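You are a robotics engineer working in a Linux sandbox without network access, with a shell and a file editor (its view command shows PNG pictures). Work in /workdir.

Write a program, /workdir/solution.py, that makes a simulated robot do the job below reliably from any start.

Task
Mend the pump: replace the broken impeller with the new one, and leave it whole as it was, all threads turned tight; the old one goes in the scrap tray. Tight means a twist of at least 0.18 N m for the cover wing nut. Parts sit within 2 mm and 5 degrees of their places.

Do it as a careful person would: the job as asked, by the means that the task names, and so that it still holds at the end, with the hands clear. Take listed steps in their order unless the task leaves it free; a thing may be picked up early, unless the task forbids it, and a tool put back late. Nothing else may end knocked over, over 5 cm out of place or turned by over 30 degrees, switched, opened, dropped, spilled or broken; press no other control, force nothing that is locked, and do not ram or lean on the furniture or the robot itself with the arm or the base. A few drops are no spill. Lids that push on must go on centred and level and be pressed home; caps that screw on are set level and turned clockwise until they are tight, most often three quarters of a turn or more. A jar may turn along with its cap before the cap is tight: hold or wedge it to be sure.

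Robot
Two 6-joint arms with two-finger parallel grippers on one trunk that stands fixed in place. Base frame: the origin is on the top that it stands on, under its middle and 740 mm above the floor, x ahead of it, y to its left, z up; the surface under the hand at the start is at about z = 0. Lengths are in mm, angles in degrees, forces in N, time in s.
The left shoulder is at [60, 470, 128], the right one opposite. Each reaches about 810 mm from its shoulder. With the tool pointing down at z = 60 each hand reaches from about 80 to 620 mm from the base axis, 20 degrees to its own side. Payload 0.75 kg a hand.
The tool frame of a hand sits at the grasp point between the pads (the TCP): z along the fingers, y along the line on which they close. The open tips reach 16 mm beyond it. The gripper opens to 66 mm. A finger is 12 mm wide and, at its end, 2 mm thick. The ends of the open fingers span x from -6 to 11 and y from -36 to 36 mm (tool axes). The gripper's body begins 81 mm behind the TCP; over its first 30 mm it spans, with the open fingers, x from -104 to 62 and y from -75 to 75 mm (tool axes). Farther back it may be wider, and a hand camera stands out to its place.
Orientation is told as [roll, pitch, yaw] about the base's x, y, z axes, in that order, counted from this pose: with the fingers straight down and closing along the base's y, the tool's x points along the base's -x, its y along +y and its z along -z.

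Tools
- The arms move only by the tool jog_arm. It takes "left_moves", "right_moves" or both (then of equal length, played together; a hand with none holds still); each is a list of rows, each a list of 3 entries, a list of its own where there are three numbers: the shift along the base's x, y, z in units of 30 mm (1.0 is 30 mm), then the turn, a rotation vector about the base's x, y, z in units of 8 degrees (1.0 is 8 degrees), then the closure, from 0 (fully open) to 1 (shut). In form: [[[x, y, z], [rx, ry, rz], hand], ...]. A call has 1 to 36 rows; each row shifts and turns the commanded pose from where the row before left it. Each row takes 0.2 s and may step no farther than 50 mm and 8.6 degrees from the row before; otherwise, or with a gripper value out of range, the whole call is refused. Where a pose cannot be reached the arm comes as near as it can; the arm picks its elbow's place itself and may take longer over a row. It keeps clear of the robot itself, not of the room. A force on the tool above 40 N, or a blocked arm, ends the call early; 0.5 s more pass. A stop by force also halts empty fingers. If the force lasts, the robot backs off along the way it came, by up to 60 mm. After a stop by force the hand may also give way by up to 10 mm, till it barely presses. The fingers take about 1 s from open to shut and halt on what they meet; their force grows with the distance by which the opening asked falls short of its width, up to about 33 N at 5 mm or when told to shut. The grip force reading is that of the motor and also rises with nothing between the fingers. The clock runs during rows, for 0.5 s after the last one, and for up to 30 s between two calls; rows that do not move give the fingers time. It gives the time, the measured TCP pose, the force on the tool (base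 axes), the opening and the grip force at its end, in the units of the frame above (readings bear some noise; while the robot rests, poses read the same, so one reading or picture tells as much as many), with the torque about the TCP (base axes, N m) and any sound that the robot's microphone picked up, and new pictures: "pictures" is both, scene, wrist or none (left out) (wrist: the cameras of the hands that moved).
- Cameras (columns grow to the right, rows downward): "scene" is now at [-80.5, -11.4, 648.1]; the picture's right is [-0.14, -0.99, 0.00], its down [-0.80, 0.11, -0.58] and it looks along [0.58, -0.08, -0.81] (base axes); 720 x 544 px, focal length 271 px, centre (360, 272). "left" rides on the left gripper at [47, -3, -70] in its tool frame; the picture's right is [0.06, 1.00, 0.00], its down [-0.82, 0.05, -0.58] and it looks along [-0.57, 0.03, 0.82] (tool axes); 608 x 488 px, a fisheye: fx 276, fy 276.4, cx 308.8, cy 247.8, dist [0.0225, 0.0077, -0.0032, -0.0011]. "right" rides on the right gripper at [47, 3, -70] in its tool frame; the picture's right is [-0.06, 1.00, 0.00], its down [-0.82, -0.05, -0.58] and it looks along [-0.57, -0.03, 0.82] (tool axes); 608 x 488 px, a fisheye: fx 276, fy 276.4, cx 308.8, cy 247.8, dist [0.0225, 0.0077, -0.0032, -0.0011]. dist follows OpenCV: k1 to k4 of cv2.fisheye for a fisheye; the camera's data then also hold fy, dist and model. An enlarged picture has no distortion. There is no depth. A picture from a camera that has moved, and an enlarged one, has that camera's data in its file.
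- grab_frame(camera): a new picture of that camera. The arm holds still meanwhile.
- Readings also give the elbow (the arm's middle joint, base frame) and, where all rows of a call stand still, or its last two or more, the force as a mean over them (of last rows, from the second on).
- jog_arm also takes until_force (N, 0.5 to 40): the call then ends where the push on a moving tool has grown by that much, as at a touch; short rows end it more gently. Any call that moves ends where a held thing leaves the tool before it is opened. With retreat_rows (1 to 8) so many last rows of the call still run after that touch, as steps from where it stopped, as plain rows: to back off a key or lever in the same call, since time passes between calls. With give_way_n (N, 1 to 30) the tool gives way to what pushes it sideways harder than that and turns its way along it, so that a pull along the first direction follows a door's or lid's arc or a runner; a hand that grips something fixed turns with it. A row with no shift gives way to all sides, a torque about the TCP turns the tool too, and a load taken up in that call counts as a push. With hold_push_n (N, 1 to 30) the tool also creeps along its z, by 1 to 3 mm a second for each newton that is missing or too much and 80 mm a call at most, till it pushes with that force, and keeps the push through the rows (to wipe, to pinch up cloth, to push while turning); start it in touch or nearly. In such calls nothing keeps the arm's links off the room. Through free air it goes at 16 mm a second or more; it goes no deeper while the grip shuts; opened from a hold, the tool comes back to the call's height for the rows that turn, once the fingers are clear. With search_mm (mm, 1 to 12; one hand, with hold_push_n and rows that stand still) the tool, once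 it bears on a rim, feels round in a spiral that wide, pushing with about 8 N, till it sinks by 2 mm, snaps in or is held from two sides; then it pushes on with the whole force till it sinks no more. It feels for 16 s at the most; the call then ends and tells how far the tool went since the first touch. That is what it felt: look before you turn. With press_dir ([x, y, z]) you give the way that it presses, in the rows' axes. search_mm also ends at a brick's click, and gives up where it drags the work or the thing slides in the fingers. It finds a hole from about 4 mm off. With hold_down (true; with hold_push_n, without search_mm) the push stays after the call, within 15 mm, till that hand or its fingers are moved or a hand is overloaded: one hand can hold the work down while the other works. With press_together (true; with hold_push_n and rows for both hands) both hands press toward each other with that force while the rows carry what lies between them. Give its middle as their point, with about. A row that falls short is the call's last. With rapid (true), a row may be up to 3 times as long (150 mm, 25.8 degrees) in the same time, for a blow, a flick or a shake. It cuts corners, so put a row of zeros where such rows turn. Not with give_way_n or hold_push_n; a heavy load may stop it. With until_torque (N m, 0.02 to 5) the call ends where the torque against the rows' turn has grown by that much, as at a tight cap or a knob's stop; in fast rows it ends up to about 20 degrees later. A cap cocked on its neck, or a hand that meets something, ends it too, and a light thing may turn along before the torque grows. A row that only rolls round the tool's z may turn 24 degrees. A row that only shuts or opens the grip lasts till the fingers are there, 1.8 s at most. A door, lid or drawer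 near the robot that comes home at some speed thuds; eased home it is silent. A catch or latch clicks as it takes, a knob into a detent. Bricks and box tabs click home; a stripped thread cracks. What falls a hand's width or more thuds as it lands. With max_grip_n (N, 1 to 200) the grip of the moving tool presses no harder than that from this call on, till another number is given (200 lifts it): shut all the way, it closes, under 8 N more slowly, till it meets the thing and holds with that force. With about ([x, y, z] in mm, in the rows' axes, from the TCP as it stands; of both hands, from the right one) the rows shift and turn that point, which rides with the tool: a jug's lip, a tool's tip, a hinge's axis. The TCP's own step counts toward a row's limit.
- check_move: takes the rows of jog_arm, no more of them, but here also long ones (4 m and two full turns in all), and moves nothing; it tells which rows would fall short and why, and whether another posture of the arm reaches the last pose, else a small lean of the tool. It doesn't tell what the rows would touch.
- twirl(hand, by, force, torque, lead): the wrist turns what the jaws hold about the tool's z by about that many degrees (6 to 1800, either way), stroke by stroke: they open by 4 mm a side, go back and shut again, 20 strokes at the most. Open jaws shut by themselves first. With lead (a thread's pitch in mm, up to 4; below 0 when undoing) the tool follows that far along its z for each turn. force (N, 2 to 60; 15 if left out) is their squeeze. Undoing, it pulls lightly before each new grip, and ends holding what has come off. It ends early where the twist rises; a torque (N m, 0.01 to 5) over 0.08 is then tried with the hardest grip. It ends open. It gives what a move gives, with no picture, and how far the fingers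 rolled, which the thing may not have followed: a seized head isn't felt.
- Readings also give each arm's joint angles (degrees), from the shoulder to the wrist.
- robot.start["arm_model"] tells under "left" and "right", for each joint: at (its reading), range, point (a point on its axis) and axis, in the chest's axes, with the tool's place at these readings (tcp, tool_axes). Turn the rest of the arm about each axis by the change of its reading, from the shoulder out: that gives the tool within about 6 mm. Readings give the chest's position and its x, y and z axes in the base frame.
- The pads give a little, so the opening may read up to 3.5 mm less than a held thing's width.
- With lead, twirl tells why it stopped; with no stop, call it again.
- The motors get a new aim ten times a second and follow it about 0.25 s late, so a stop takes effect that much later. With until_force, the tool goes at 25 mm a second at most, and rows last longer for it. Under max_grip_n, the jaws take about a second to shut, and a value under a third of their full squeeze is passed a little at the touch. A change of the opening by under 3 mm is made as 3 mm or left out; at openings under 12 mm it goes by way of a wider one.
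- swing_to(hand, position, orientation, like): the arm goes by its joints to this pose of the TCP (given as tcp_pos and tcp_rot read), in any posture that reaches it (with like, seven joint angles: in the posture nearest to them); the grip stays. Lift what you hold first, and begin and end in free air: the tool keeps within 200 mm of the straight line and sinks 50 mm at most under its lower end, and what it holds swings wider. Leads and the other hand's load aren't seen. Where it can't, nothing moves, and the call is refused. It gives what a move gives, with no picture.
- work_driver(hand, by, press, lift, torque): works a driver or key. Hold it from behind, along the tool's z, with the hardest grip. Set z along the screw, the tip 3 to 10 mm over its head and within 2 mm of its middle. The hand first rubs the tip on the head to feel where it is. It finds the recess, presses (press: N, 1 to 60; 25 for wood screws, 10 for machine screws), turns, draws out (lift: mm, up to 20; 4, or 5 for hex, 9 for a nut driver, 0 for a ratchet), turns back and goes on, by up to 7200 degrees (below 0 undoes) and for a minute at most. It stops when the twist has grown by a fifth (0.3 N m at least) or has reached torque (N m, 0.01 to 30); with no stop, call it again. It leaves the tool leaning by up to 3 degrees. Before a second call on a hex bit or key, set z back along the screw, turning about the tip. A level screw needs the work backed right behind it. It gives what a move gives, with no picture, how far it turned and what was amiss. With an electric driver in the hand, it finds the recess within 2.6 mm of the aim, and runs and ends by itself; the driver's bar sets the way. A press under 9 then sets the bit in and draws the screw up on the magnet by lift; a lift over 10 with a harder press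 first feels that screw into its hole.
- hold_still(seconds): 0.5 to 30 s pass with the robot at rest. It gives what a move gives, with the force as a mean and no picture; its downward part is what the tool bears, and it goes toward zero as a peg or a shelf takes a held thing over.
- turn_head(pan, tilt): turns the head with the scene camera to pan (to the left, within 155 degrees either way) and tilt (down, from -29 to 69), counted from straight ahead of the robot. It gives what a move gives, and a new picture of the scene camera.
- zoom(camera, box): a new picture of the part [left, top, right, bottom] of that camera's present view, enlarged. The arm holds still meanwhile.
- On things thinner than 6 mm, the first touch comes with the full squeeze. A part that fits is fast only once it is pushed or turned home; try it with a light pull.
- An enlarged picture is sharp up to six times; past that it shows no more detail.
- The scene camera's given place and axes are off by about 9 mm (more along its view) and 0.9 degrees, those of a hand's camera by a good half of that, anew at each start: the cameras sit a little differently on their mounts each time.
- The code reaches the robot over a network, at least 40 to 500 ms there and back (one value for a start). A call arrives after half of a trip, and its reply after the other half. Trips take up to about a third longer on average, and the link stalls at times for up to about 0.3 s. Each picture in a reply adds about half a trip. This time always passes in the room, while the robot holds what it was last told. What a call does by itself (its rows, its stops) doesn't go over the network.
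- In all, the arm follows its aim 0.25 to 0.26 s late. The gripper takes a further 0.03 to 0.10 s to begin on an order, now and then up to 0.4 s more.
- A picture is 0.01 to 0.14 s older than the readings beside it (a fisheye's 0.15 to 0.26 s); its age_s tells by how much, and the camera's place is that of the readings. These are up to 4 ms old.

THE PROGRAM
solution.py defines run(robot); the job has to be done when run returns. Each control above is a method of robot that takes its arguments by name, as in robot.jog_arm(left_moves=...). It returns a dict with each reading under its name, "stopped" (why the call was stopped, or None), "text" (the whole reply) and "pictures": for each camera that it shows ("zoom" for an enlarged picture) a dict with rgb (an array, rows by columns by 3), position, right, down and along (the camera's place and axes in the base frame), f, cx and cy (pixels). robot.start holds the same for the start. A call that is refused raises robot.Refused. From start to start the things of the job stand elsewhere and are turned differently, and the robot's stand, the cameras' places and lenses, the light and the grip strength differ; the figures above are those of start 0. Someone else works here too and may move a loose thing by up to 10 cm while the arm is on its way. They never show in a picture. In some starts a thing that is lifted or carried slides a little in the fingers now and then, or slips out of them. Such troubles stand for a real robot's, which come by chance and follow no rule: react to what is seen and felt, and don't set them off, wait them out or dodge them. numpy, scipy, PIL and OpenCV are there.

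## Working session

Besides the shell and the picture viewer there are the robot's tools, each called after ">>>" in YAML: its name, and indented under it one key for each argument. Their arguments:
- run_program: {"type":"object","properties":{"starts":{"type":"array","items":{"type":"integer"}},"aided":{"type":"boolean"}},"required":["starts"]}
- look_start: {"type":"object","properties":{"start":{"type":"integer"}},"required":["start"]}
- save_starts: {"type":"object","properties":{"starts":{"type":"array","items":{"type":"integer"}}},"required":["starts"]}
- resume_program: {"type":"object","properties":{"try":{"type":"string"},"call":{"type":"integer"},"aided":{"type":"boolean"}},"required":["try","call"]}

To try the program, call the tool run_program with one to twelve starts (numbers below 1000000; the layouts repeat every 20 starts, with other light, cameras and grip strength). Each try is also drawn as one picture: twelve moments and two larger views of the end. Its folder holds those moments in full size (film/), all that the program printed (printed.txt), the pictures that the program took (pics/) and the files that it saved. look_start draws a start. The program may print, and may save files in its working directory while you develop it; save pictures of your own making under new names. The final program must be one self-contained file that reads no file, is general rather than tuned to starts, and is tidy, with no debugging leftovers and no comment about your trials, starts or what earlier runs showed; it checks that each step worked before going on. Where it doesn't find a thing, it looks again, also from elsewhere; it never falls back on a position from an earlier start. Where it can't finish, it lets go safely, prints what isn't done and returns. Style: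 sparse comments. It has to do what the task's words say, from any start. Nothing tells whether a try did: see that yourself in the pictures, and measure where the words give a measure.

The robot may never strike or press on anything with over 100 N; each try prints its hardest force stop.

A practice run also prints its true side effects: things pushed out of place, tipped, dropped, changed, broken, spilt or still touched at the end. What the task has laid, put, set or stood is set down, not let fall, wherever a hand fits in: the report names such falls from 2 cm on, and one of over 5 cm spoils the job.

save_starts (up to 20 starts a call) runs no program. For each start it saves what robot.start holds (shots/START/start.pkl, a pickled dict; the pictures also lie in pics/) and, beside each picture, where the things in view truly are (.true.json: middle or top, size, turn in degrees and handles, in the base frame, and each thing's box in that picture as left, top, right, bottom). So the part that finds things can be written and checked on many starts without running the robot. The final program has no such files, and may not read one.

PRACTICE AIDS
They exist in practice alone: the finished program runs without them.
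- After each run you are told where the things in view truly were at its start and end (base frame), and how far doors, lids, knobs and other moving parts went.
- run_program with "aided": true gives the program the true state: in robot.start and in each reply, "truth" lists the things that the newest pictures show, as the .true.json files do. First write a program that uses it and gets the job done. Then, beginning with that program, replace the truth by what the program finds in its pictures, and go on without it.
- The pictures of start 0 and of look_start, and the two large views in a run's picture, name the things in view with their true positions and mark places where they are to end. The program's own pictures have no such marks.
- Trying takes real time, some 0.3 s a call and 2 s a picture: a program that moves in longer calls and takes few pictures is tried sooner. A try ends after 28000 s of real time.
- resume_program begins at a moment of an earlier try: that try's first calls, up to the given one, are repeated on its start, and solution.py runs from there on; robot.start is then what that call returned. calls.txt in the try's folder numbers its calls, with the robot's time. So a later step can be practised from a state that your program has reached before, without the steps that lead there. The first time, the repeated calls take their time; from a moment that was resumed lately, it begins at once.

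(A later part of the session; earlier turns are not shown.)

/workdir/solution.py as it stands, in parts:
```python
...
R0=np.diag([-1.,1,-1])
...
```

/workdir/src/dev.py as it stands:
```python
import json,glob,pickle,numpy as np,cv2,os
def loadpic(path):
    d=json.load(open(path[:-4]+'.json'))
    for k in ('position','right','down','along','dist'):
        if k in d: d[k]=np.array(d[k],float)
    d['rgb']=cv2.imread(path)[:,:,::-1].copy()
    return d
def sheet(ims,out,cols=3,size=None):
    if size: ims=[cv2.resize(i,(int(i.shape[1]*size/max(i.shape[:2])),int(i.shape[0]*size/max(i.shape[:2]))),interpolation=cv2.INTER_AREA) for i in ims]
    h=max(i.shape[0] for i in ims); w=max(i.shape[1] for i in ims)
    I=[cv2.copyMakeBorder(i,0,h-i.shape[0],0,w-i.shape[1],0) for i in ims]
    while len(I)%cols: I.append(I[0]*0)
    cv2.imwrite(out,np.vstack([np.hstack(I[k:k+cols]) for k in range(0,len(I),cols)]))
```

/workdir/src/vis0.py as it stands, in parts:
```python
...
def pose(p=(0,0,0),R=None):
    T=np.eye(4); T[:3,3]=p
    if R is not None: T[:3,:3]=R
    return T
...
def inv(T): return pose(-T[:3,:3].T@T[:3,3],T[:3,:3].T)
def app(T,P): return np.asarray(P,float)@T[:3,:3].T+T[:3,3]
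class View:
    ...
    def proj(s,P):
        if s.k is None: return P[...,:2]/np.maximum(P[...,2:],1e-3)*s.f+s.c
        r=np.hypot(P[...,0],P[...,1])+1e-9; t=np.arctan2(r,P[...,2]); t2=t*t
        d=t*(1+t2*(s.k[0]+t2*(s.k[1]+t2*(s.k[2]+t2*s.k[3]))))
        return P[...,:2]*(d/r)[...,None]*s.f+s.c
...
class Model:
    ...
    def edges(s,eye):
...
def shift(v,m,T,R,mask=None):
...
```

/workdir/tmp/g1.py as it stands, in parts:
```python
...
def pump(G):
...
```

View /workdir/tmp/a.jpg

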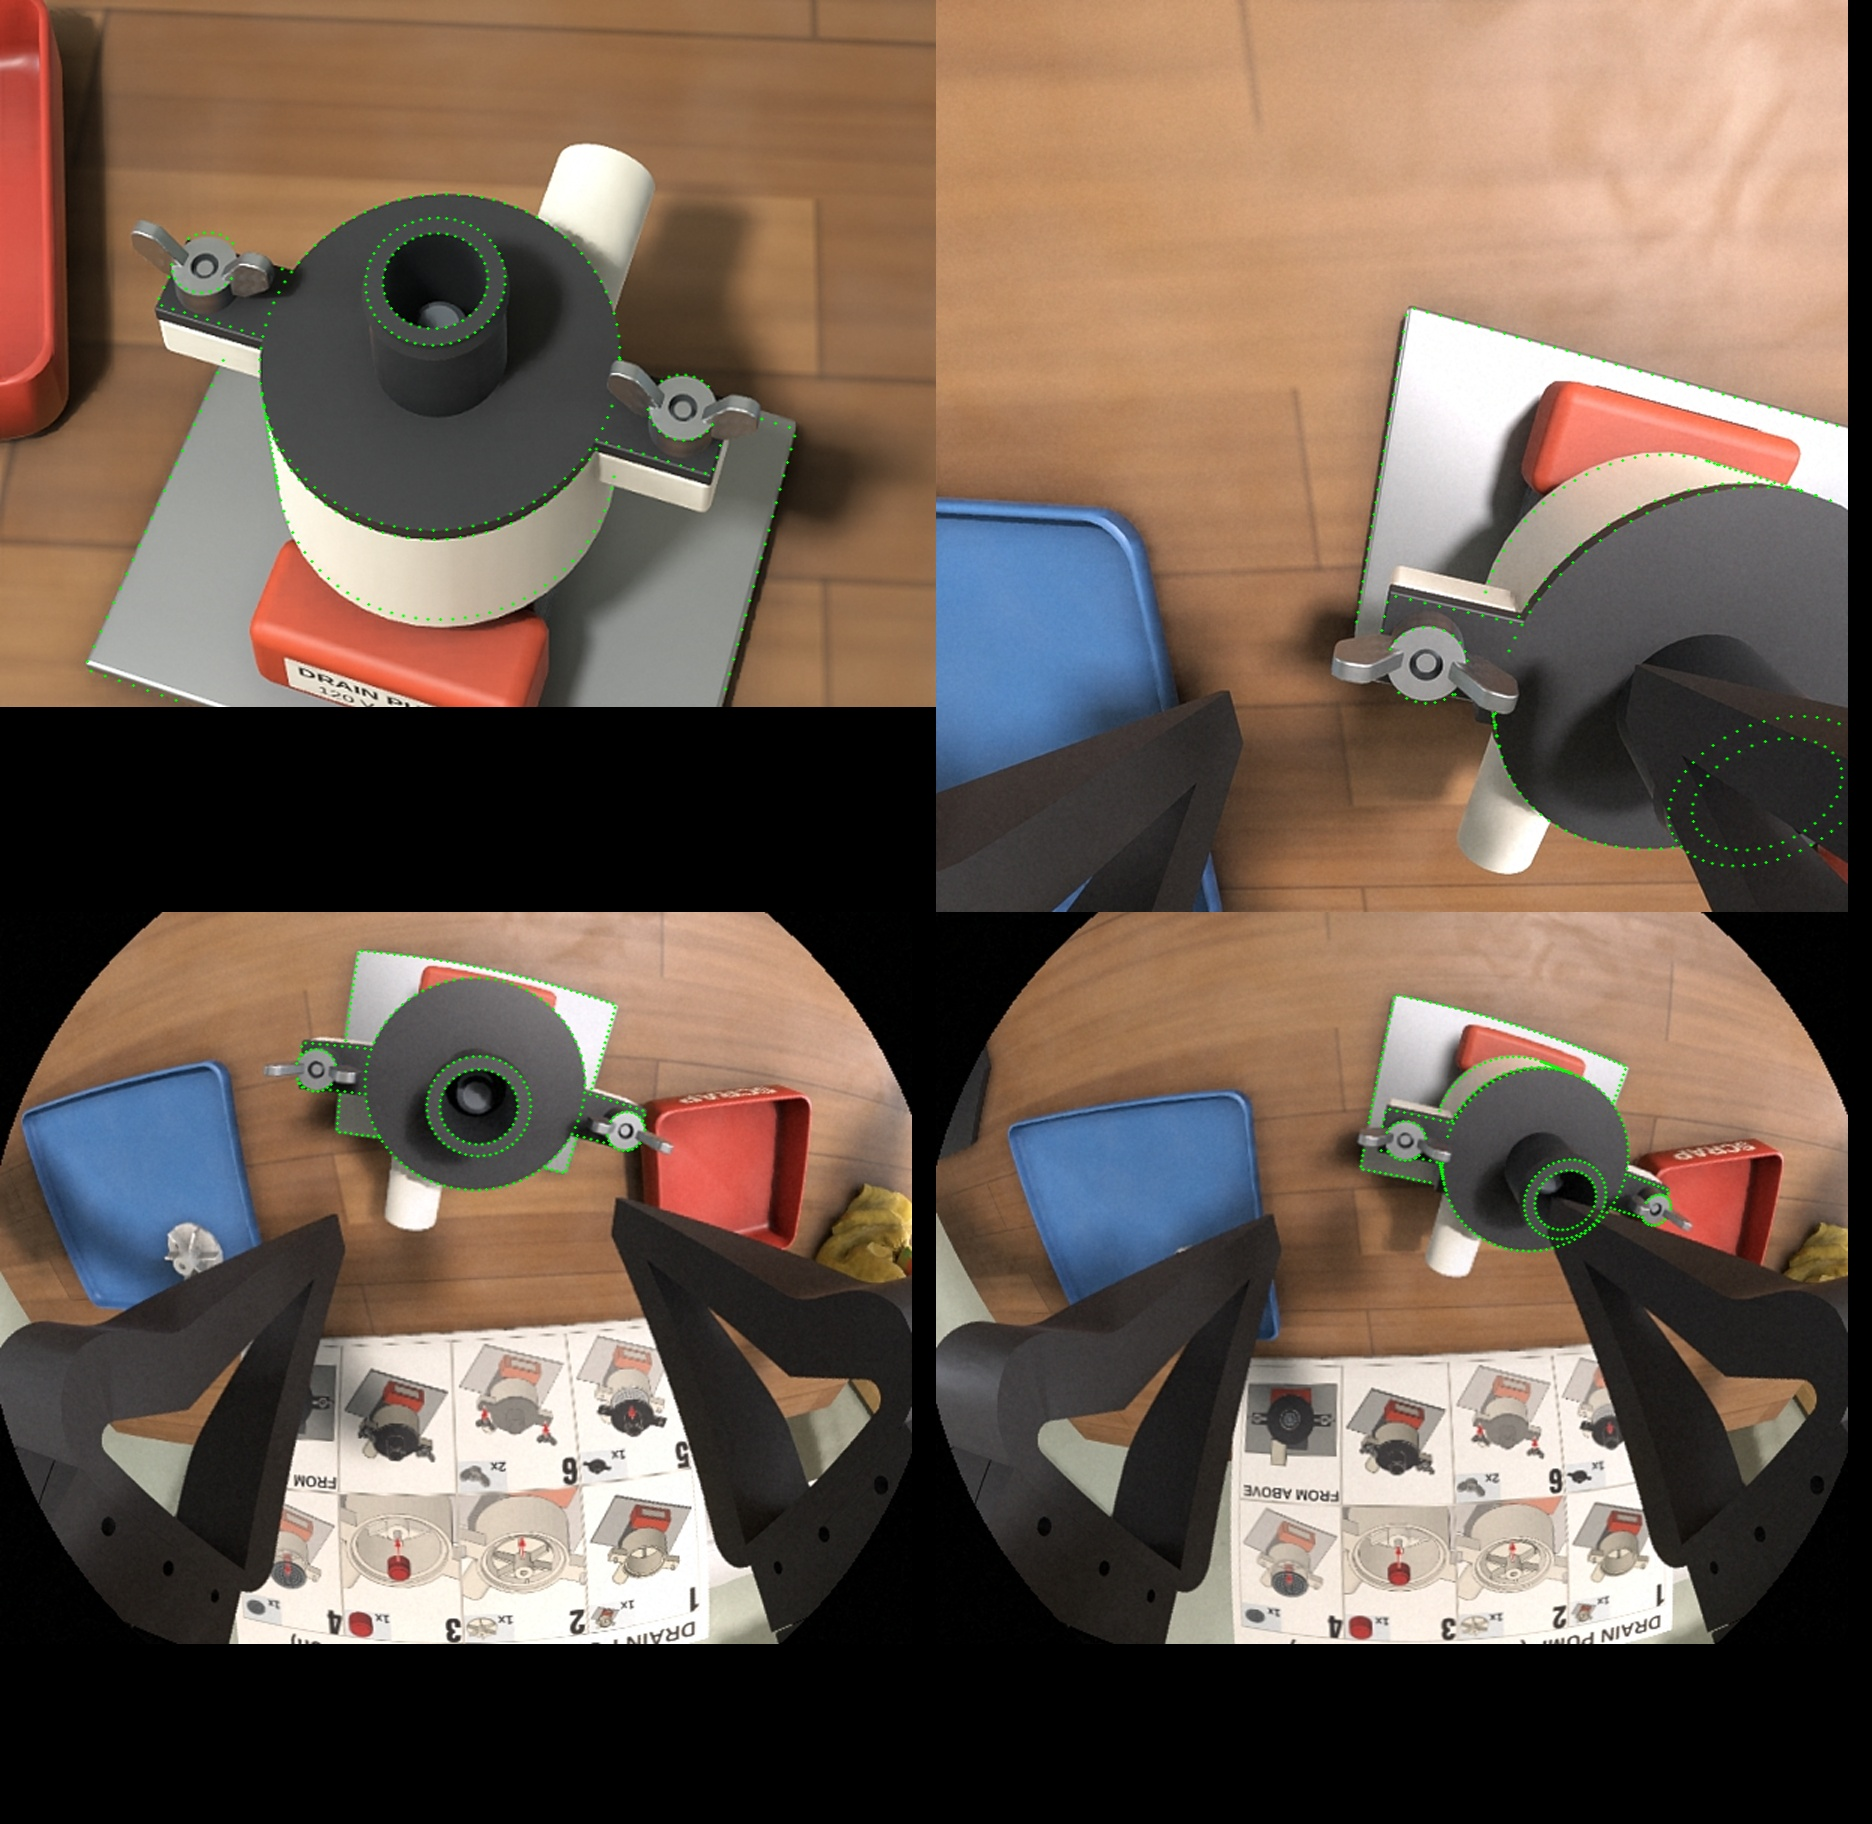

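```bash
cd /workdir; cat >> src/dev.py <<'E'
def refine(builder,G,keys,views,Ts,masks,iters=3,Rs=(3,2),R=2.5,verbose=True):
    import vis0 as V
    from scipy.spatial.transform import Rotation as Rot
    G=dict(G)
    for it in range(iters):
        m=builder(G);ms=[builder({**G,k:G[k]+1e-4}) for k in keys];H=np.eye(len(keys))*1e-1;b=np.zeros(len(keys));gs=[]
        for j,(v,mask) in enumerate(zip(views,masks)):
            T,info=V.fit(v,m,Ts[j],Rs,mask);Ts[j]=T;gs.append(info['good']);eye=V.inv(T)[:3,3]
            PA=m.edges(eye)[0];from scipy.spatial import cKDTree
            idx=cKDTree(PA).query(info['P'])[1];P,tg,n,w,r=[info[k] for k in ('P','tg','n','w','r')]
            res=lambda T,P:((v.proj(V.app(T,P))-tg)*n).sum(1)
            def pts(mm):
                Q=mm.edges(eye)[0]
                return Q[idx] if len(Q)==len(PA) else P
            Jg=np.stack([(res(T,pts(mm))-r)/1e-4 for mm in ms],1)
            Jp=np.stack([(res(T@V.pose(e[:3]*1e-4,Rot.from_rotvec(e[3:]*1e-4).as_matrix()),P)-r)/1e-4 for e in np.eye(6)],1)
            W=w/(1+(r/.5)**2);A=np.linalg.inv(Jp.T@(Jp*W[:,None])+np.eye(6)*1e-3);B=Jg.T@(Jp*W[:,None])
            H+=Jg.T@(Jg*W[:,None])-B@A@B.T;b+=Jg.T@(W*r)-B@A@(Jp.T@(W*r))
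        d=-np.linalg.solve(H,b)
        for k,x in zip(keys,d): G[k]+=x
        if verbose: print(np.round(np.mean(gs),3),{k:round(float(G[k]),2) for k in keys})
    return G
E
cat > tmp/g2.py <<'E'
import sys;sys.path[:0]=['src','tmp']
from dev import *;from vis0 import *;from g1 import pump,G
G.update(ey=10,zh=55,zn=120)
m=pump(G);views=[];Ts=[];masks=[];meta=[]
for run,T0 in (('004_start3',pose([267,-10.3,0],rz(-95))),('004_start11',pose([264.3,8,0],rz(-115)))):
    s,log=pickle.load(open(f'runs/{run}/log.pkl','rb'))
    for hand in ('right','left'):
        L=[l[3] for l in log if l[0]==hand and l[3].get('pictures')]
        st=np.stack([r['pictures'][hand]['rgb'].max(2) for r in L]);mk=(np.percentile(st,75,axis=0)<95).astype(np.uint8)
        mk=cv2.dilate(cv2.morphologyEx(mk,cv2.MORPH_OPEN,np.ones((3,3))),np.ones((9,9)))>0
        E=None
        for r in L:
            v=View(r['pictures'][hand]);T=inv(v.T)@T0
            T=shift(v,m,T,40);T,i=fit(v,m,T,mask=mk)
            views.append(v);Ts.append(T);masks.append(mk);meta.append((run,hand,T0,{k:x for k,x in r.items() if k!='pictures'},s['arm_model'],v.T))
G=refine(pump,G,['zc','rs','zs','ri','ex','ey','by0','by1','bz','rn','zn','rh','zh','rc'],views,Ts,masks,4)
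m=pump(G);out=[]
for v,T,mk,me in zip(views,Ts,masks,meta):
    T,i=fit(v,m,T,(2,2),mk);T0=me[2];C=T0@inv(T);E=C@inv(v.T)
    print(me[0],me[1],round(i['good'],2),np.round(C[:3,3]-v.T[:3,3],1),np.round(Rot.from_matrix(E[:3,:3]).as_rotvec(degrees=True),2))
    out.append(me+(C,i['good']))
pickle.dump(out,open('tmp/cal.pkl','wb'))
E
time python3 tmp/g2.py
```

```text
0.786 {'zc': 109.62, 'rs': 16.03, 'zs': 145.04, 'ri': 11.82, 'ex': 70.03, 'ey': 9.99, 'by0': -60.0, 'by1': 60.17, 'bz': 4.18, 'rn': 7.98, 'zn': 119.18, 'rh': 43.14, 'zh': 54.87, 'rc': 42.99}
0.848 {'zc': 109.27, 'rs': 16.03, 'zs': 144.81, 'ri': 11.77, 'ex': 70.05, 'ey': 9.99, 'by0': -59.75, 'by1': 60.15, 'bz': 5.11, 'rn': 7.97, 'zn': 118.67, 'rh': 43.18, 'zh': 54.89, 'rc': 42.98}
0.866 {'zc': 109.12, 'rs': 16.04, 'zs': 144.71, 'ri': 11.75, 'ex': 70.06, 'ey': 9.98, 'by0': -59.66, 'by1': 60.15, 'bz': 5.47, 'rn': 7.96, 'zn': 118.5, 'rh': 43.21, 'zh': 54.97, 'rc': 42.98}
0.866 {'zc': 109.07, 'rs': 16.04, 'zs': 144.68, 'ri': 11.75, 'ex': 70.07, 'ey': 9.98, 'by0': -59.64, 'by1': 60.16, 'bz': 5.59, 'rn': 7.96, 'zn': 118.44, 'rh': 43.21, 'zh': 54.99, 'rc': 42.98}
004_start3 right 0.86 [-5.9  3.8 -1.5] [ 2.16 -1.02 -2.44]
004_start3 right 0.88 [-4.4  4.1 -2.8] [ 1.9  -1.36 -2.43]
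004_start3 right 0.91 [-4.2  5.1 -1.7] [ 2.15 -1.87 -2.44]
004_start3 right 0.85 [-3.9  4.5 -2.2] [ 2.14 -1.67 -2.29]
004_start3 right 0.84 [-3.3  4.8 -1.3] [ 1.72 -1.85 -2.39]
004_start3 right 0.83 [-5.5  4.  -3.2] [ 1.48 -1.93 -2.82]
004_start3 right 0.87 [-3.8  3.6 -2.8] [ 2.36 -1.68 -1.96]
004_start3 right 0.88 [-4.5  3.9 -2.7] [ 1.73 -1.57 -2.64]
004_start3 right 0.88 [-4.   4.3 -2.5] [ 1.41 -1.33 -2.7 ]
004_start3 right 0.9 [-6.2  3.9 -1.9] [ 1.4  -0.92 -2.98]
004_start3 right 0.94 [-6.4  4.   0.1] [ 1.89 -0.79 -2.85]
004_start3 right 0.87 [-4.2  4.4 -0.9] [ 2.03 -0.66 -2.4 ]
004_start3 right 0.84 [-4.1  3.8 -2.3] [ 2.26 -2.21 -2.1 ]
004_start3 right 0.85 [-5.8  3.6 -2.5] [ 1.42 -1.67 -2.66]
004_start3 right 0.97 [-5.6  4.8  1.9] [ 2.56 -1.79 -2.53]
004_start3 right 0.88 [-5.1  2.8 -2.4] [ 2.22 -1.67 -2.15]
004_start3 left 0.87 [-6.6  8.2 -0.6] [ 0.59 -1.37 -0.39]
004_start3 left 0.9 [3.3 8.6 0.9] [ 0.71 -1.3  -0.36]
004_start3 left 0.91 [8.1 0.1 1.6] [ 0.86 -1.38 -0.29]
004_start3 left 0.96 [-3.   8.8 -0.3] [ 0.7  -1.3   0.01]
004_start3 left 0.89 [-0.   9.9 -0.1] [ 0.85 -1.32 -0.49]
004_start3 left 0.86 [-4.8  9.2 -1.3] [ 0.61 -1.36 -0.48]
004_start3 left 0.94 [-10.8   2.3   0.5] [ 0.87 -1.49 -0.12]
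004_start3 left 0.93 [5.1 8.1 0.7] [ 0.89 -1.3  -0.52]
004_start3 left 0.85 [4.7 7.7 2.8] [ 0.77 -1.27 -0.53]
004_start3 left 0.97 [-9.3  6.  -0. ] [ 0.66 -1.52 -0.12]
004_start3 left 0.44 [0.9 1.  1.6] [0.51 2.34 1.23]
004_start3 left 0.98 [-11.    2.3  -1.2] [ 0.86 -1.51 -0.59]
004_start3 left 0.86 [ 0.1 10.   0.4] [ 0.79 -1.31 -0.53]
004_start3 left 0.89 [1.4 8.4 1.4] [ 0.75 -1.31 -0.31]
004_start3 left 0.9 [1.1 9.2 1.8] [ 0.8  -1.36 -0.67]
004_start3 left 0.93 [-5.7  8.7 -0.1] [ 0.68 -1.33  0.13]
004_start11 right 0.53 [ 2.9  0.8 -8. ] [ 1.04 -1.56  2.68]
004_start11 right 0.82 [-1.5  8.3 -7.9] [-0.94 -4.48  3.24]
004_start11 right 0.41 [-2.7  6.2 -8. ] [ 1.48 -2.24 -2.16]
004_start11 right 0.89 [-2.1 10.7 -5.4] [-1.05 -4.57  3.07]
004_start11 right 0.88 [ 0.9 11.1 -3.8] [-2.01 -4.77  3.76]
004_start11 right 0.83 [-1.7  7.1 -7.3] [-0.14 -5.28  2.05]
004_start11 right 0.9 [-0.   9.3 -5.5] [-1.03 -4.3   3.65]
004_start11 right 0.87 [-2.4  9.  -7.9] [-1.1  -4.38  2.38]
004_start11 right 0.93 [ 0.6  8.3 -7.6] [-1.4  -4.85  3.64]
004_start11 right 0.92 [ -5.5   7.1 -12.1] [-0.56 -4.52  2.14]
004_start11 right 0.96 [ -6.9   5.5 -12. ] [-0.42 -4.75  2.41]
004_start11 right 0.89 [-1.   6.1 -9.2] [-1.27 -5.    3.65]
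004_start11 right 0.5 [-3.8  5.8  0.3] [-0.98 -3.83  0.22]
004_start11 right 0.86 [ -6.8   4.7 -11.2] [-1.12 -4.44  2.78]
004_start11 right 0.91 [ -5.1   2.7 -10.1] [-0.87 -3.41  0.99]
004_start11 right 0.88 [-4.3  4.6 -8.8] [-1.01 -4.21  3.11]
004_start11 left 0.87 [0.5 5.5 3.4] [0.21 1.91 0.01]
004_start11 left 0.9 [3.8 6.4 2.7] [0.31 2.01 0.06]
004_start11 left 0.89 [6.4 4.3 0.9] [ 0.38  2.13 -0.  ]
004_start11 left 0.92 [1.8 7.  3.4] [ 0.02  1.85 -0.34]
004_start11 left 0.85 [1.  6.1 3.4] [ 0.11  1.84 -0.04]
004_start11 left 0.81 [0.4 5.9 2.4] [0.31 1.85 0.05]
004_start11 left 0.95 [-1.8  3.5  3.5] [ 0.02  1.61 -0.26]
004_start11 left 0.89 [3.7 6.6 1.8] [0.12 2.05 0.19]
004_start11 left 0.87 [3.4 6.5 2.5] [0.22 2.13 0.24]
004_start11 left 0.95 [-0.5  4.9  1.8] [ 0.21  1.96 -0.04]
004_start11 left 0.95 [-0.1  3.   3. ] [ 0.12  1.98 -0.02]
004_start11 left 0.96 [-1.2  2.7  1.8] [0.3  1.84 0.21]
004_start11 left 0.84 [1.1 6.3 3.7] [ 0.06  1.8  -0.04]
004_start11 left 0.86 [3.1 6.2 4.1] [ 0.16  1.95 -0.08]
004_start11 left 0.84 [2.1 6.9 1.8] [0.41 2.02 0.45]
004_start11 left 0.94 [0.2 7.7 3.3] [ 0.03  1.13 -1.36]
real	0m13.316s
user	0m11.970s
sys	0m1.045s
```

```bash
cd /workdir; cat > tmp/k1.py <<'E'
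import sys;sys.path[:0]=['src','tmp']
from dev import *;from vis0 import *
from scipy.optimize import least_squares
np.set_printoptions(suppress=True,linewidth=200,precision=2)
D=pickle.load(open('tmp/cal.pkl','rb'));R0=np.diag([-1.,1,-1]);I=[0,1,3,4,5,6]
def mk(am):
    at=np.array(am['at'])[I];pt=np.array(am['point'])[I]+[0,0,128];ax=np.array(am['axis'])[I];ax/=np.linalg.norm(ax,axis=1,keepdims=True)
    u,_,v=np.linalg.svd(np.array(am['tool_axes']).T);T0=pose(np.array(am['tcp'])+[0,0,128],u@v)
    def fk(q,full=False):
        T=np.eye(4);A=[];P=[]
        for a,p,d in zip(ax,pt,np.radians(q-at)):
            A.append(T[:3,:3]@a);P.append(app(T,p))
            R=Rot.from_rotvec(a*d).as_matrix();T=T@pose(p-R@p,R)
        return (T@T0,np.array(A),np.array(P)) if full else T@T0
    return fk
def ex(x): return pose(x[:3],Rot.from_rotvec(x[3:],degrees=True).as_matrix())
def df(A,B): return np.r_[A[:3,3]-B[:3,3],Rot.from_matrix(A[:3,:3]@B[:3,:3].T).as_rotvec(degrees=True)]
for run in ('004_start3','004_start11'):
  for hand in ('right','left'):
    L=[d for d in D if d[0]==run and d[1]==hand];fk=mk(L[0][4][hand]);T0=L[0][2]
    q=np.array([d[3][hand+'_joint angles'] for d in L])[:,I]
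    Tt=[pose(d[3][hand+'_tcp_pos'],Rot.from_euler('xyz',d[3][hand+'_tcp_rot'],degrees=True).as_matrix()@R0) for d in L]
    print(run,hand,'fk err',np.abs([df(fk(a),b) for a,b in zip(q,Tt)]).max(0))
    if run=='004_start3': print(np.round(fk(np.zeros(6),True)[0],3),np.round(fk(np.zeros(6),True)[1],3),fk(np.zeros(6),True)[2])
    M=[inv(a)@d[5] for a,d in zip(Tt,L)];print('mount',M[0][:3,3],np.abs([df(m,M[0]) for m in M]).max(0))
    good=np.array([d[7]>.75 for d in L]);sg=np.sign(np.diff(np.vstack([q[:1],q]),axis=0))
    def tau(qq):
        T,A,P=fk(qq,True);ms=[((P[1]+P[2])/2,.8,1),((P[2]+P[4])/2,.7,2),(app(T,[-10,0,-120]),.9,5)]
        return np.array([sum(np.cross(c-P[j],[0,0,-9.81e-3*m_])@A[j] for c,m_,k in ms if k>=j) for j in range(6)])
    tq=np.array([tau(a) for a in q])
    for name,use in (('off',(0,0)),('off+grav',(1,0)),('off+back',(0,1)),('all',(1,1))):
        def res(x):
            o=[]
            for k,d in enumerate(L):
                if not good[k]: continue
                dq=x[:6]+use[0]*x[15:21]*tq[k]+use[1]*x[21:27]*sg[k]
                C=fk(q[k]+dq)@inv(fk(q[k]))@d[5]@ex(x[6:12]);Tp=T0@ex([x[12],x[13],0,0,0,x[14]])
                e=df(inv(Tp)@C@pose([0,0,150]),inv(T0)@d[6]@pose([0,0,150]));o.append(e*[1,1,1,2,2,2])
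            return np.r_[np.ravel(o),x[:6]*.02,x[6:9]*.02,x[9:12]*.1,x[12:15]*.5,x[15:]*.05]
        s=least_squares(res,np.zeros(27));r=res(s.x)[:6*good.sum()].reshape(-1,6)/[1,1,1,2,2,2]
        print('  ',name,'rms',r.std(0),'off',s.x[:6],'cam',s.x[6:12],'g',s.x[15:21],'b',s.x[21:])
E
time python3 tmp/k1.py
```

```text
004_start3 right fk err [0.47 0.48 0.59 0.11 0.09 0.07]
[[   1.     -0.     -0.    119.46]
 [   0.      1.     -0.   -469.92]
 [   0.      0.      1.    927.76]
 [   0.      0.      0.      1.  ]] [[ 0.  0.  1.]
 [-0.  1.  0.]
 [-0.  1. -0.]
 [ 0. -0.  1.]
 [-0.  1.  0.]
 [ 0.  0.  1.]] [[  60.   -470.     80.  ]
 [  60.   -470.    128.  ]
 [ 119.5  -469.99  428.05]
 [ 119.59 -470.01  628.1 ]
 [ 119.57 -469.98  728.05]
 [ 119.58 -470.    832.76]]
mount [ 48.29   2.96 -70.01] [1.57 1.2  0.67 0.15 0.11 0.04]
   off rms [0.52 0.26 0.83 0.1  0.14 0.05] off [ 0.93 -0.72  0.75 -0.49 -2.8   2.57] cam [-3.02 -1.53  1.91  0.41 -0.33  0.1 ] g [0. 0. 0. 0. 0. 0.] b [0. 0. 0. 0. 0. 0.]
   off+grav rms [0.51 0.16 0.68 0.09 0.11 0.06] off [ 0.92 -1.73 -3.66 -0.47 -2.33  3.04] cam [-3.02 -2.71  4.08  0.38 -0.17 -0.19] g [-0.    0.13  1.1   1.25 -1.    1.6 ] b [0. 0. 0. 0. 0. 0.]
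   off+back rms [0.49 0.24 0.79 0.09 0.14 0.06] off [ 0.93 -0.86  0.91 -0.47 -2.83  2.99] cam [-3.47 -1.59  2.29  0.39 -0.07 -0.31] g [ 0. -0.  0. -0. -0.  0.] b [-0.   -0.05 -0.08 -0.05 -0.02  0.02]
   all rms [0.5  0.13 0.63 0.09 0.11 0.06] off [ 0.93 -2.04 -3.6  -0.48 -2.39  3.18] cam [-3.31 -2.56  4.    0.38 -0.06 -0.34] g [ 0.    0.16  1.12  1.16 -1.03  0.63] b [ 0.01 -0.06 -0.06 -0.   -0.02  0.03]
004_start3 left fk err [0.44 0.53 0.67 0.1  0.08 0.11]
[[  1.     0.    -0.   119.52]
 [ -0.     1.    -0.   470.01]
 [  0.     0.     1.   927.74]
 [  0.     0.     0.     1.  ]] [[ 0.  0. -1.]
 [-0.  1.  0.]
 [-0.  1. -0.]
 [-0.  0. -1.]
 [-0.  1. -0.]
 [ 0.  0. -1.]] [[ 60.   470.    80.  ]
 [ 60.   470.   128.  ]
 [119.54 469.96 428.  ]
 [119.46 470.04 627.98]
 [119.54 470.01 728.03]
 [119.59 469.98 832.74]]
mount [ 46.83  -4.35 -70.83] [1.31 2.43 0.44 0.09 0.09 0.1 ]
   off rms [0.18 0.12 0.19 0.08 0.03 0.05] off [ 0.58  0.22 -0.09 -1.69  0.03 -0.48] cam [ 8.12 -2.9  -4.73 -0.03  0.06 -0.4 ] g [0. 0. 0. 0. 0. 0.] b [0. 0. 0. 0. 0. 0.]
   off+grav rms [0.16 0.11 0.18 0.08 0.04 0.05] off [ 0.59 -0.09 -0.36 -1.7   0.17 -0.21] cam [ 8.32 -3.44 -3.69 -0.06 -0.07 -0.2 ] g [0.   0.03 0.06 0.39 0.54 0.78] b [0. 0. 0. 0. 0. 0.]
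   off+back rms [0.16 0.11 0.18 0.07 0.04 0.05] off [ 0.59  0.19 -0.15 -1.7   0.14 -0.29] cam [ 8.19 -3.24 -4.2  -0.03 -0.   -0.32] g [ 0.  0.  0. -0.  0.  0.] b [-0.01  0.02  0.01 -0.03 -0.02 -0.01]
   all rms [0.15 0.09 0.17 0.07 0.04 0.05] off [ 0.59 -0.01 -0.43 -1.7   0.21 -0.12] cam [ 8.35 -3.51 -3.59 -0.06 -0.1  -0.16] g [0.   0.02 0.07 0.28 0.51 0.92] b [-0.01  0.02  0.02 -0.03  0.   -0.01]
004_start11 right fk err [0.43 0.38 0.61 0.13 0.1  0.1 ]
mount [ 46.24   2.54 -70.34] [1.77 1.08 0.53 0.08 0.09 0.05]
   off rms [0.97 1.54 0.79 0.29 0.31 0.28] off [ 2.12  0.59 -0.45 -4.51 -1.53 -2.72] cam [-1.96 -1.17  4.08  0.2   0.02 -0.29] g [0. 0. 0. 0. 0. 0.] b [0. 0. 0. 0. 0. 0.]
   off+grav rms [0.89 1.52 0.61 0.29 0.25 0.28] off [ 2.08  1.62 -3.5  -4.42 -1.22 -3.12] cam [-1.71 -1.11  3.81  0.14 -0.2  -0.14] g [-0.   -0.06  0.59  0.11  0.42 -3.02] b [0. 0. 0. 0. 0. 0.]
   off+back rms [0.88 1.27 0.74 0.28 0.31 0.29] off [ 2.22  0.58 -0.45 -4.6  -1.53 -2.15] cam [-2.49 -1.19  4.08  0.22  0.29 -0.53] g [-0.  0.  0. -0.  0.  0.] b [-0.13 -0.07 -0.04 -0.18  0.02 -0.14]
   all rms [0.86 1.21 0.61 0.29 0.24 0.27] off [ 2.15  1.81 -3.31 -4.46 -1.49 -2.76] cam [-2.28 -0.38  2.13  0.18  0.01 -0.34] g [-0.   -0.07  0.57 -1.58  0.06 -5.28] b [-0.15 -0.    0.   -0.23  0.06 -0.11]
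004_start11 left fk err [0.42 0.33 0.72 0.15 0.05 0.11]
mount [ 47.53  -1.11 -70.65] [1.25 2.33 0.34 0.08 0.09 0.1 ]
   off rms [0.15 0.18 0.27 0.16 0.1  0.17] off [-0.9  -0.01  0.01  1.6   1.12  0.12] cam [ 2.97 -1.35 -2.66 -0.07 -0.51  0.58] g [0. 0. 0. 0. 0. 0.] b [0. 0. 0. 0. 0. 0.]
   off+grav rms [0.16 0.18 0.25 0.13 0.1  0.16] off [-0.9  -0.39 -1.52  1.61  1.31 -0.25] cam [ 2.56 -1.94 -1.67 -0.1  -0.26  0.27] g [-0.    0.05  0.37  0.33  0.18  0.77] b [0. 0. 0. 0. 0. 0.]
   off+back rms [0.1  0.21 0.27 0.15 0.1  0.16] off [-0.89  0.03 -0.06  1.59  1.16  0.38] cam [ 3.17 -1.32 -2.59 -0.07 -0.65  0.77] g [ 0.  0. -0.  0.  0.  0.] b [-0.02  0.    0.01 -0.02 -0.01 -0.06]
   all rms [0.08 0.21 0.24 0.12 0.1  0.15] off [-0.89 -0.4  -1.69  1.61  1.33 -0.02] cam [ 2.75 -1.84 -1.66 -0.11 -0.37  0.43] g [-0.    0.06  0.39  0.31  0.3  -2.39] b [-0.02  0.    0.02 -0.02  0.01 -0.08]
real	0m15.094s
user	0m14.877s
sys	0m0.108s
```

```bash
cd /workdir; cat > src/kin0.py <<'E'
from vis0 import *
R0=np.diag([-1.,1,-1]);I6=[0,1,3,4,5,6]
def ex(x): return pose(x[:3],Rot.from_rotvec(x[3:],degrees=True).as_matrix())
def df(A,B): return np.r_[A[:3,3]-B[:3,3],Rot.from_matrix(A[:3,:3]@B[:3,:3].T).as_rotvec(degrees=True)]
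class Chain:
    def __init__(s,am,chest=(0,0,128)):
        s.at=np.array(am['at'])[I6];s.pt=np.array(am['point'])[I6]+chest;ax=np.array(am['axis'])[I6];s.ax=ax/np.linalg.norm(ax,axis=1,keepdims=True)
        u,_,v=np.linalg.svd(np.array(am['tool_axes']).T);s.T0=pose(np.array(am['tcp'])+chest,u@v)
    def fk(s,q,full=False):
        Rs=Rot.from_rotvec(s.ax*np.radians(q-s.at)[:,None]).as_matrix();T=np.eye(4);A=np.zeros((6,3));P=A.copy()
        for j in range(6):
            A[j]=T[:3,:3]@s.ax[j];P[j]=app(T,s.pt[j]);T=T@pose(s.pt[j]-Rs[j]@s.pt[j],Rs[j])
        return (T@s.T0,A,P) if full else T@s.T0
    def jac(s,q):
        T,A,P=s.fk(q,True);return np.vstack([np.cross(A,T[:3,3]-P).T*np.pi/180,A.T])
    def ik(s,T,q,n=8):
        q=np.array(q,float)
        for _ in range(n):
            J=s.jac(q);W=np.array([1,1,1,5,5,5.])[:,None];d=np.linalg.solve((J*W).T@(J*W)+.01*np.eye(6),(J*W).T@(W[:,0]*df(T,s.fk(q))));q+=d*min(1,25/(np.abs(d).max()+1e-9))
        return q
def tcp(r,h): return pose(r[h+'_tcp_pos'],Rot.from_euler('xyz',r[h+'_tcp_rot'],degrees=True).as_matrix()@R0)
E
cat > tmp/k2.py <<'E'
import sys;sys.path[:0]=['src','tmp']
from dev import *;from kin0 import *
from scipy.optimize import least_squares
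np.set_printoptions(suppress=True,linewidth=200,precision=2)
D=pickle.load(open('tmp/cal.pkl','rb'))
for run in ('004_start3','004_start11'):
  for hand in ('right','left'):
    L=[d for d in D if d[0]==run and d[1]==hand];ch=Chain(L[0][4][hand]);fk=ch.fk;T0=L[0][2]
    Tt=[tcp(d[3],hand) for d in L]
    q=np.array([ch.ik(T,np.array(d[3][hand+'_joint angles'])[I6],2) for d,T in zip(L,Tt)])
    A=np.vstack([np.hstack([T[:3,:3],np.eye(3)]) for T in Tt]);b=np.concatenate([d[5][:3,3]-T[:3,3] for d,T in zip(L,Tt)]);x=np.linalg.lstsq(A,b)[0]
    print(run,hand,'mount/base offset',x,np.abs(A@x-b).max())
    M=pose([47,3 if hand=='right' else -3,-70],(inv(Tt[0])@L[0][5])[:3,:3])
    good=np.array([d[7]>.75 for d in L]);dq_=np.diff(np.vstack([q[:1],q]),axis=0)
    def res(x):
        o=[]
        for k,d in enumerate(L):
            if not good[k]: continue
            C=fk(q[k]+x[:6])@M@ex(x[6:12]);Tp=T0@ex([x[12],x[13],0,0,0,x[14]])
            e=df(T0@inv(Tp)@C@pose([0,0,150]),d[6]@pose([0,0,150]));o.append(e*[1,1,1,2,2,2])
        return np.r_[np.ravel(o),x[:6]*.02,x[6:9]*.02,x[9:12]*.1,x[12:15]*.5]
    s=least_squares(res,np.zeros(15),loss='soft_l1',f_scale=.5);r=res(s.x)[:6*good.sum()].reshape(-1,6)/[1,1,1,2,2,2]
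    print('  rms',r.std(0),'off',s.x[:6],'cam',s.x[6:12],s.x[12:])
    if hand=='right':
        for a,k in zip(r,np.where(good)[0]): print('   ',a,q[k].round(0),dq_[k].round(0),np.array(L[k][3][hand+'_ft_force']))
E
time python3 tmp/k2.py
```

```text
004_start3 right mount/base offset [ 47.28   2.9  -70.06  -1.14   0.04   0.14] 0.41538567891482714
  rms [0.17 0.49 0.9  0.13 0.1  0.05] off [ 1.11 -0.38  0.21 -0.48 -2.62  2.52] cam [-3.12 -1.73  1.63  0.47 -0.36 -0.  ] [-3.02  0.44  0.81]
    [ 0.15 -0.13  0.32 -0.05 -0.04 -0.  ] [65. 28. 58. -0. 94. 65.] [0. 0. 0. 0. 0. 0.] [ -6.1 -12.8  -3.9]
    [ 0.23 -0.14  0.25 -0.04 -0.15 -0.02] [65. 28. 58.  1. 94.  5.] [ -0.   0.  -0.   1.  -0. -60.] [ -7.3 -14.3  -6.5]
    [ 0.12 -0.01  0.01 -0.09 -0.08 -0.1 ] [ 65.  29.  55.   1.  97. -55.] [ -0.   1.  -2.   0.   3. -60.] [ -7.5 -15.   -5.7]
    [-0.02 -0.15 -0.18 -0.02 -0.08 -0.05] [ 66.  27.  56.  -3.  98. -21.] [ 2. -3.  0. -5.  2. 33.] [-0.3  1.1 -6.2]
    [-0.11 -0.08  0.07  0.17  0.12 -0.09] [ 56.  18.  70.   0.  84. -29.] [-10.  -8.  14.   4. -14.  -8.] [ 8.3 13.4  4.8]
    [-0.01  0.58  0.28 -0.04  0.17  0.01] [ 60.  40.  31.   7. 114. -15.] [  4.  21. -39.   7.  30.  14.] [ -7.3 -14.8  -6.8]
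    [-0.12 -0.4  -0.31 -0.04 -0.12 -0.07] [69. 23. 64. -9. 98. -2.] [  9. -17.  33. -16. -16.  14.] [ 6.3 14.9  5. ]
    [0.14 0.37 0.37 0.06 0.07 0.04] [ 61.  31.  44.   1. 106.   6.] [ -8.   8. -20.  11.   8.   7.] [ -8.9 -15.5  -7.8]
    [-0.22 -0.15 -0.13  0.09 -0.   -0.01] [59. 11. 78.  8. 85. -4.] [ -2. -20.  35.   7. -21. -10.] [ 6.2 11.7  5.8]
    [-0.04  0.26 -0.16  0.   -0.02  0.02] [ 61.  29.  47.  13. 103.  49.] [  2.  18. -31.   5.  18.  52.] [ -9.1 -15.1  -8.9]
    [ 0.01  0.13 -0.87 -0.03  0.05  0.06] [62. 29. 49.  9. 98. 75.] [ 1. -0.  1. -4. -4. 26.] [3.4 4.1 5.1]
    [-0.22  0.06 -0.48  0.09 -0.08  0.03] [62. 10. 80.  3. 78. 43.] [  0. -20.  31.  -6. -21. -31.] [6.4 9.7 3.5]
    [ 0.19  0.13  0.28 -0.06  0.16  0.09] [ 63.  30.  48. -11. 103. -18.] [  1.  21. -32. -13.  25. -62.] [ -8.2 -15.   -6.9]
    [ 0.18  0.3   0.3   0.12 -0.   -0.01] [ 55.  28.  54.   4. 107.  76.] [-8. -2.  5. 15.  5. 94.] [ 9.5 13.6  4.9]
    [-0.37 -1.69 -3.36 -0.45  0.18  0.05] [ 61.  47.  15.  -4. 124.  68.] [  7.  19. -39.  -9.  17.  -8.] [-3.  -5.7 -0.8]
    [ 0.16  0.19  0.66  0.04 -0.08  0.03] [ 64.  36.  45.  -9. 108.  56.] [  3. -11.  30.  -5. -16. -12.] [3.8 8.5 0.5]
004_start3 left mount/base offset [ 47.22  -2.83 -69.49   0.37  -1.44   1.21] 0.3305038442121315
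  rms [0.13 0.15 0.18 0.03 0.1  0.05] off [ 0.62  0.23 -0.17 -1.76  0.06 -0.27] cam [ 8.33 -2.82 -5.12  0.04  0.   -0.3 ] [-0.45 -0.22 -0.06]
004_start11 right mount/base offset [ 47.35   2.72 -70.72   1.04  -0.28  -0.61] 0.26443788293936166
  rms [1.43 1.27 0.84 0.2  0.38 0.28] off [ 2.15  0.54 -0.28 -4.72 -1.5  -2.34] cam [-2.04 -0.93  3.54  0.23  0.06  0.01] [0.9  0.08 0.68]
    [-0.13  0.14  0.07  0.07 -0.08  0.02] [66. 32. 50.  1. 97.  7.] [ -0.   1.  -1.   1.   0. -60.] [ -7.  -13.8  -5.6]
    [ 0.22 -0.04  0.32  0.04 -0.07 -0.03] [ 67.  31.  49.  -3. 101. -21.] [ 1. -3.  0. -5.  2. 33.] [ 3.   4.8 -1.7]
    [ 0.1  -0.4  -0.14  0.17 -0.03 -0.19] [ 58.  21.  65.   0.  86. -28.] [-10.  -9.  17.   4. -15.  -7.] [ 7.7 11.7  3.3]
    [-5.3   1.97 -2.78 -0.64  1.25 -0.6 ] [ 61.  48.  14.   7. 122. -13.] [  4.  27. -52.   7.  36.  15.] [-1.8 -5.  -1.2]
    [-0.3  -0.43  0.73  0.11 -0.06 -0.03] [ 70.  26.  60. -10.  99.  -1.] [  9. -23.  46. -17. -23.  12.] [ 5.3 13.5  4.7]
    [ 0.04 -0.44 -0.18 -0.03  0.01  0.03] [ 63.  34.  37.   1. 108.   7.] [ -8.   9. -22.  11.   9.   8.] [-4.  -7.2 -2. ]
    [ 0.38  0.23  0.15  0.11 -0.06 -0.08] [61. 13. 75.  8. 85. -2.] [ -2. -21.  38.   7. -23.  -9.] [ 6.  11.4  4.2]
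    [ 0.23 -0.18 -0.46 -0.03  0.01  0.04] [ 62.  34.  39.  12. 106.  50.] [  1.  21. -36.   5.  21.  52.] [ -6.5 -14.8  -8. ]
    [ 0.07 -0.01 -0.06 -0.16  0.15  0.09] [ 63.  34.  42.   8. 102.  76.] [ 1.  0.  3. -4. -4. 26.] [-1.7 -3.7 -2.3]
    [ 0.13  0.12  0.39  0.11 -0.05  0.05] [63. 12. 76.  1. 79. 45.] [  1. -22.  34.  -7. -23. -30.] [ 6.3 10.9  3.3]
    [ 0.04 -0.33 -0.3   0.02  0.42  0.07] [ 56.  31.  48.   4. 110.  76.] [-7. -2.  6. 15.  5. 95.] [10.3 15.1  5.1]
    [-0.1   4.25  0.71  0.06 -0.4   0.77] [ 61.  46.  18.  -2. 123.  72.] [  5.  14. -30.  -6.  13.  -5.] [-4.5 -8.4 -3.1]
    [-0.16 -0.15 -0.12 -0.01  0.2   0.05] [ 64.  37.  43.  -8. 109.  59.] [  3.  -9.  25.  -6. -14. -12.] [ 9.2 17.7  4.8]
004_start11 left mount/base offset [ 47.37  -2.84 -70.13   0.04   1.41   0.5 ] 0.32191246511375193
  rms [0.2  0.11 0.28 0.09 0.18 0.16] off [-0.97 -0.17  0.11  1.62  1.12 -0.59] cam [ 2.47 -1.72 -2.73 -0.02 -0.01 -0.08] [-0.02 -0.07  0.27]
real	0m3.320s
user	0m3.059s
sys	0m0.101s
```

```bash
cd /workdir; cat > tmp/k3.py <<'E'
import sys;sys.path[:0]=['src','tmp']
from dev import *;from kin0 import *
np.set_printoptions(suppress=True,linewidth=200,precision=2)
for run in ('004_start3','004_start11'):
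  s,log=pickle.load(open(f'runs/{run}/log.pkl','rb'))
  for hand in ('right','left'):
    if run=='004_start11' and hand=='right': continue
    ch=Chain(s['arm_model'][hand]);qp=ch.at;print(run,hand)
    for h,p,e,r in [l for l in log if l[0]==hand][:13]:
        q=ch.ik(tcp(r,h),np.array(r[h+'_joint angles'])[I6],2);qc=ch.ik(pose(p,Rot.from_euler('xyz',e,degrees=True).as_matrix()@R0),q)
        J=ch.jac(q);w=np.r_[r[h+'_mean force'],r[h+'_moment']];tau=(J[:3].T*180/np.pi/1000)@w[:3]+J[3:].T@w[3:]
        print((q-qp).round(0),'lag',qc-q,'tau',-tau);qp=q
E
python3 tmp/k3.py
```

```text
004_start3 right
[13.  8. -0. -0. -9. 13.] lag [ 0.16  1.02 -1.17  0.04  0.05  0.26] tau [ 0.04 -1.61 -4.11 -0.01 -3.04  0.03]
[ -0.   0.  -0.   1.  -0. -60.] lag [ 0.35  0.7  -0.8  -1.    0.19  0.18] tau [-0.36 -1.8  -4.34 -0.04 -2.89 -0.04]
[ -0.   1.  -2.   0.   3. -60.] lag [ 0.44 -0.67  1.58 -1.13 -2.33  0.03] tau [-0.13 -1.69 -4.2  -0.07 -2.87 -0.  ]
[ 2. -3.  0. -5.  2. 33.] lag [ 0.6  -2.47  0.95 -1.45 -1.08  0.43] tau [ 0.24 -2.36 -1.25 -0.04  0.35 -0.03]
[-10.  -8.  14.   4. -14.  -8.] lag [ 0.41 -2.07  1.44 -1.19 -1.76  0.56] tau [-0.05  0.93  4.19 -0.    2.87 -0.03]
[  4.  21. -39.   7.  30.  14.] lag [ 0.62 -0.78  1.97 -1.1  -1.59 -0.07] tau [-0.27 -2.15 -3.67  0.15 -3.2   0.01]
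[  9. -17.  33. -16. -16.  14.] lag [ 0.64 -1.63  0.57 -1.25 -0.54  0.7 ] tau [-0.3   0.79  4.    0.14  2.86  0.03]
[ -8.   8. -20.  11.   8.   7.] lag [ 0.24  0.11  0.26 -0.92 -0.52  0.46] tau [-0.04 -2.07 -4.31  0.08 -3.26 -0.01]
[ -2. -20.  35.   7. -21. -10.] lag [ 0.27 -1.66  0.95 -1.02 -1.06  0.  ] tau [ 0.2   0.36  3.58 -0.1   2.43  0.  ]
[  2.  18. -31.   5.  18.  52.] lag [ 0.16  1.05 -1.35  0.03  0.52 -0.11] tau [-0.69 -2.12 -4.34  0.21 -3.13 -0.  ]
[ 1. -0.  1. -4. -4. 26.] lag [-0.06  0.41  0.28  0.52 -0.06 -0.19] tau [ 0.24  2.02  2.05 -0.15  0.8   0.02]
[  0. -20.  31.  -6. -21. -31.] lag [ 0.16 -1.01  0.01 -0.41 -0.    0.08] tau [-0.02  0.58  3.63 -0.2   2.39 -0.05]
[  1.  21. -32. -13.  25. -62.] lag [ 0.65 -0.44  1.39 -1.57 -1.52  0.26] tau [ 0.73 -2.01 -4.32 -0.22 -3.13 -0.01]
004_start3 left
[-18. -26.  28.   1.  -2. -18.] lag [ 0.44 -0.47  0.61 -0.5  -0.17  0.39] tau [-0.08  0.24  2.49 -0.08  1.58 -0.02]
[ 34.  51. -52.  -1.   1.  34.] lag [ 0.01  0.88 -1.71  0.2   1.13  0.03] tau [ 0.09 -1.83 -3.91 -0.01 -2.82  0.04]
[ -0.   1.  -1.   1.   1. -60.] lag [ 0.23  0.24 -0.51 -0.92  0.17  0.1 ] tau [-0.2  -0.1  -1.12 -0.01 -1.19 -0.  ]
[ -0.   1.  -2.   0.   2. -60.] lag [ 0.31 -1.09  1.84 -1.04 -1.98 -0.05] tau [-0.13 -1.2  -2.75  0.03 -2.27  0.02]
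[ -5.   9. -21.   3.  12.  90.] lag [-0.16  1.11 -2.32 -0.12  1.5   0.21] tau [-0.32 -2.19 -3.44 -0.01 -3.26 -0.01]
[ -3. -22.  36.  -1. -17. -16.] lag [ 0.03 -1.83  0.32 -0.59  0.1  -0.15] tau [ 0.1   0.76  3.73 -0.13  2.75 -0.01]
[ 9.  2. -1. -5. -7. 38.] lag [-0.12  0.62 -0.89  0.33  0.73 -0.16] tau [ 0.05 -0.43 -1.93 -0.06 -1.64  0.06]
[-11.  12. -25.   4.  26.  37.] lag [-0.69 -0.88  1.54  1.04 -1.02  0.06] tau [-0.31 -1.9  -3.71 -0.07 -3.07 -0.  ]
[   3.  -11.   28.    0.  -29. -107.] lag [ 0.45 -2.19  0.8  -0.72 -0.68 -0.09] tau [ 0.49  0.84  3.97  0.16  2.91 -0.04]
[ 3. -2.  0. -8.  7.  5.] lag [ 0.54 -2.06  0.6  -1.21  0.08  0.32] tau [-0.05  0.12  2.9   0.03  2.62 -0.01]
[  1.  19. -36.  -7.  20.  78.] lag [-0.39  0.28 -0.57  0.3   0.48  0.42] tau [ 0.52 -1.83 -3.23 -0.11 -3.09  0.04]
[ 2. -5. 13. 11. -2. 40.] lag [-0.28 -2.7   1.56  1.21 -0.95  0.11] tau [0.22 1.3  3.99 0.14 3.62 0.  ]
[ -3. -14.  20.  -4. -18.  -8.] lag [-0.66 -2.28  1.03  0.77 -0.81 -0.61] tau [-0.3   0.8   3.72 -0.    2.81  0.  ]
004_start11 left
[-18. -27.  29.   0.  -2. -18.] lag [ 0.01 -0.71  0.65 -0.16 -0.19  0.1 ] tau [-0.15 -0.01  2.36 -0.09  1.63 -0.05]
[ 33.  46. -45.  -0.  -2.  33.] lag [ 0.2   0.46 -0.86  0.19  0.7   0.41] tau [ 0.09 -1.45 -3.51 -0.03 -2.31  0.03]
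[ -0.   0.  -1.   1.   1. -60.] lag [ 0.27  0.22 -0.25 -0.91  0.02  0.2 ] tau [-0.13  0.11 -1.04 -0.03 -1.01 -0.04]
[ -0.   1.  -1.   0.   2. -60.] lag [ 0.33 -0.56  1.05 -1.04 -1.6   0.14] tau [-0.26 -0.34 -1.8  -0.07 -1.56 -0.03]
[ -5.   6. -15.   3.   9.  90.] lag [-0.03  0.79 -1.43 -0.12  0.78  0.21] tau [-0.34 -1.86 -3.75  0.09 -3.    0.03]
[ -3. -18.  27.  -1. -13. -16.] lag [ 0.17 -1.39 -0.45 -0.7   0.34  0.02] tau [-0.11  0.33  3.31 -0.25  2.4  -0.05]
[ 9.  2. -1. -5. -7. 38.] lag [-0.09  0.82 -0.94  0.25  0.31 -0.05] tau [ 0.17 -0.44 -2.14  0.01 -1.76  0.02]
[-12.  10. -21.   4.  23.  36.] lag [-0.44 -0.21  0.39  0.87 -0.11  0.13] tau [-0.07 -1.33 -3.34  0.09 -2.46 -0.03]
[   3.   -8.   23.    1.  -26. -107.] lag [ 0.44 -2.22  0.75 -1.12 -0.72  0.37] tau [-0.    0.08  2.74 -0.02  2.18 -0.01]
[ 3. -2.  0. -8.  7.  5.] lag [ 0.6  -1.86  0.38 -1.1   0.26  0.91] tau [-0.13  0.24  3.24  0.01  2.76  0.01]
[  1.  16. -28.  -6.  16.  80.] lag [-0.34  0.2  -0.42  0.41  0.46  0.57] tau [ 0.45 -1.66 -3.64 -0.22 -2.83  0.03]
[ 2. -3.  8. 11. -0. 39.] lag [-0.3  -2.58  1.14  1.14 -0.82  0.08] tau [ 0.14  0.75  3.79  0.16  3.09 -0.02]
[ -3. -13.  17.  -4. -17.  -8.] lag [-0.66 -2.07  0.54  1.01 -0.47 -0.55] tau [-0.33  0.47  3.43 -0.1   2.5  -0.05]
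```

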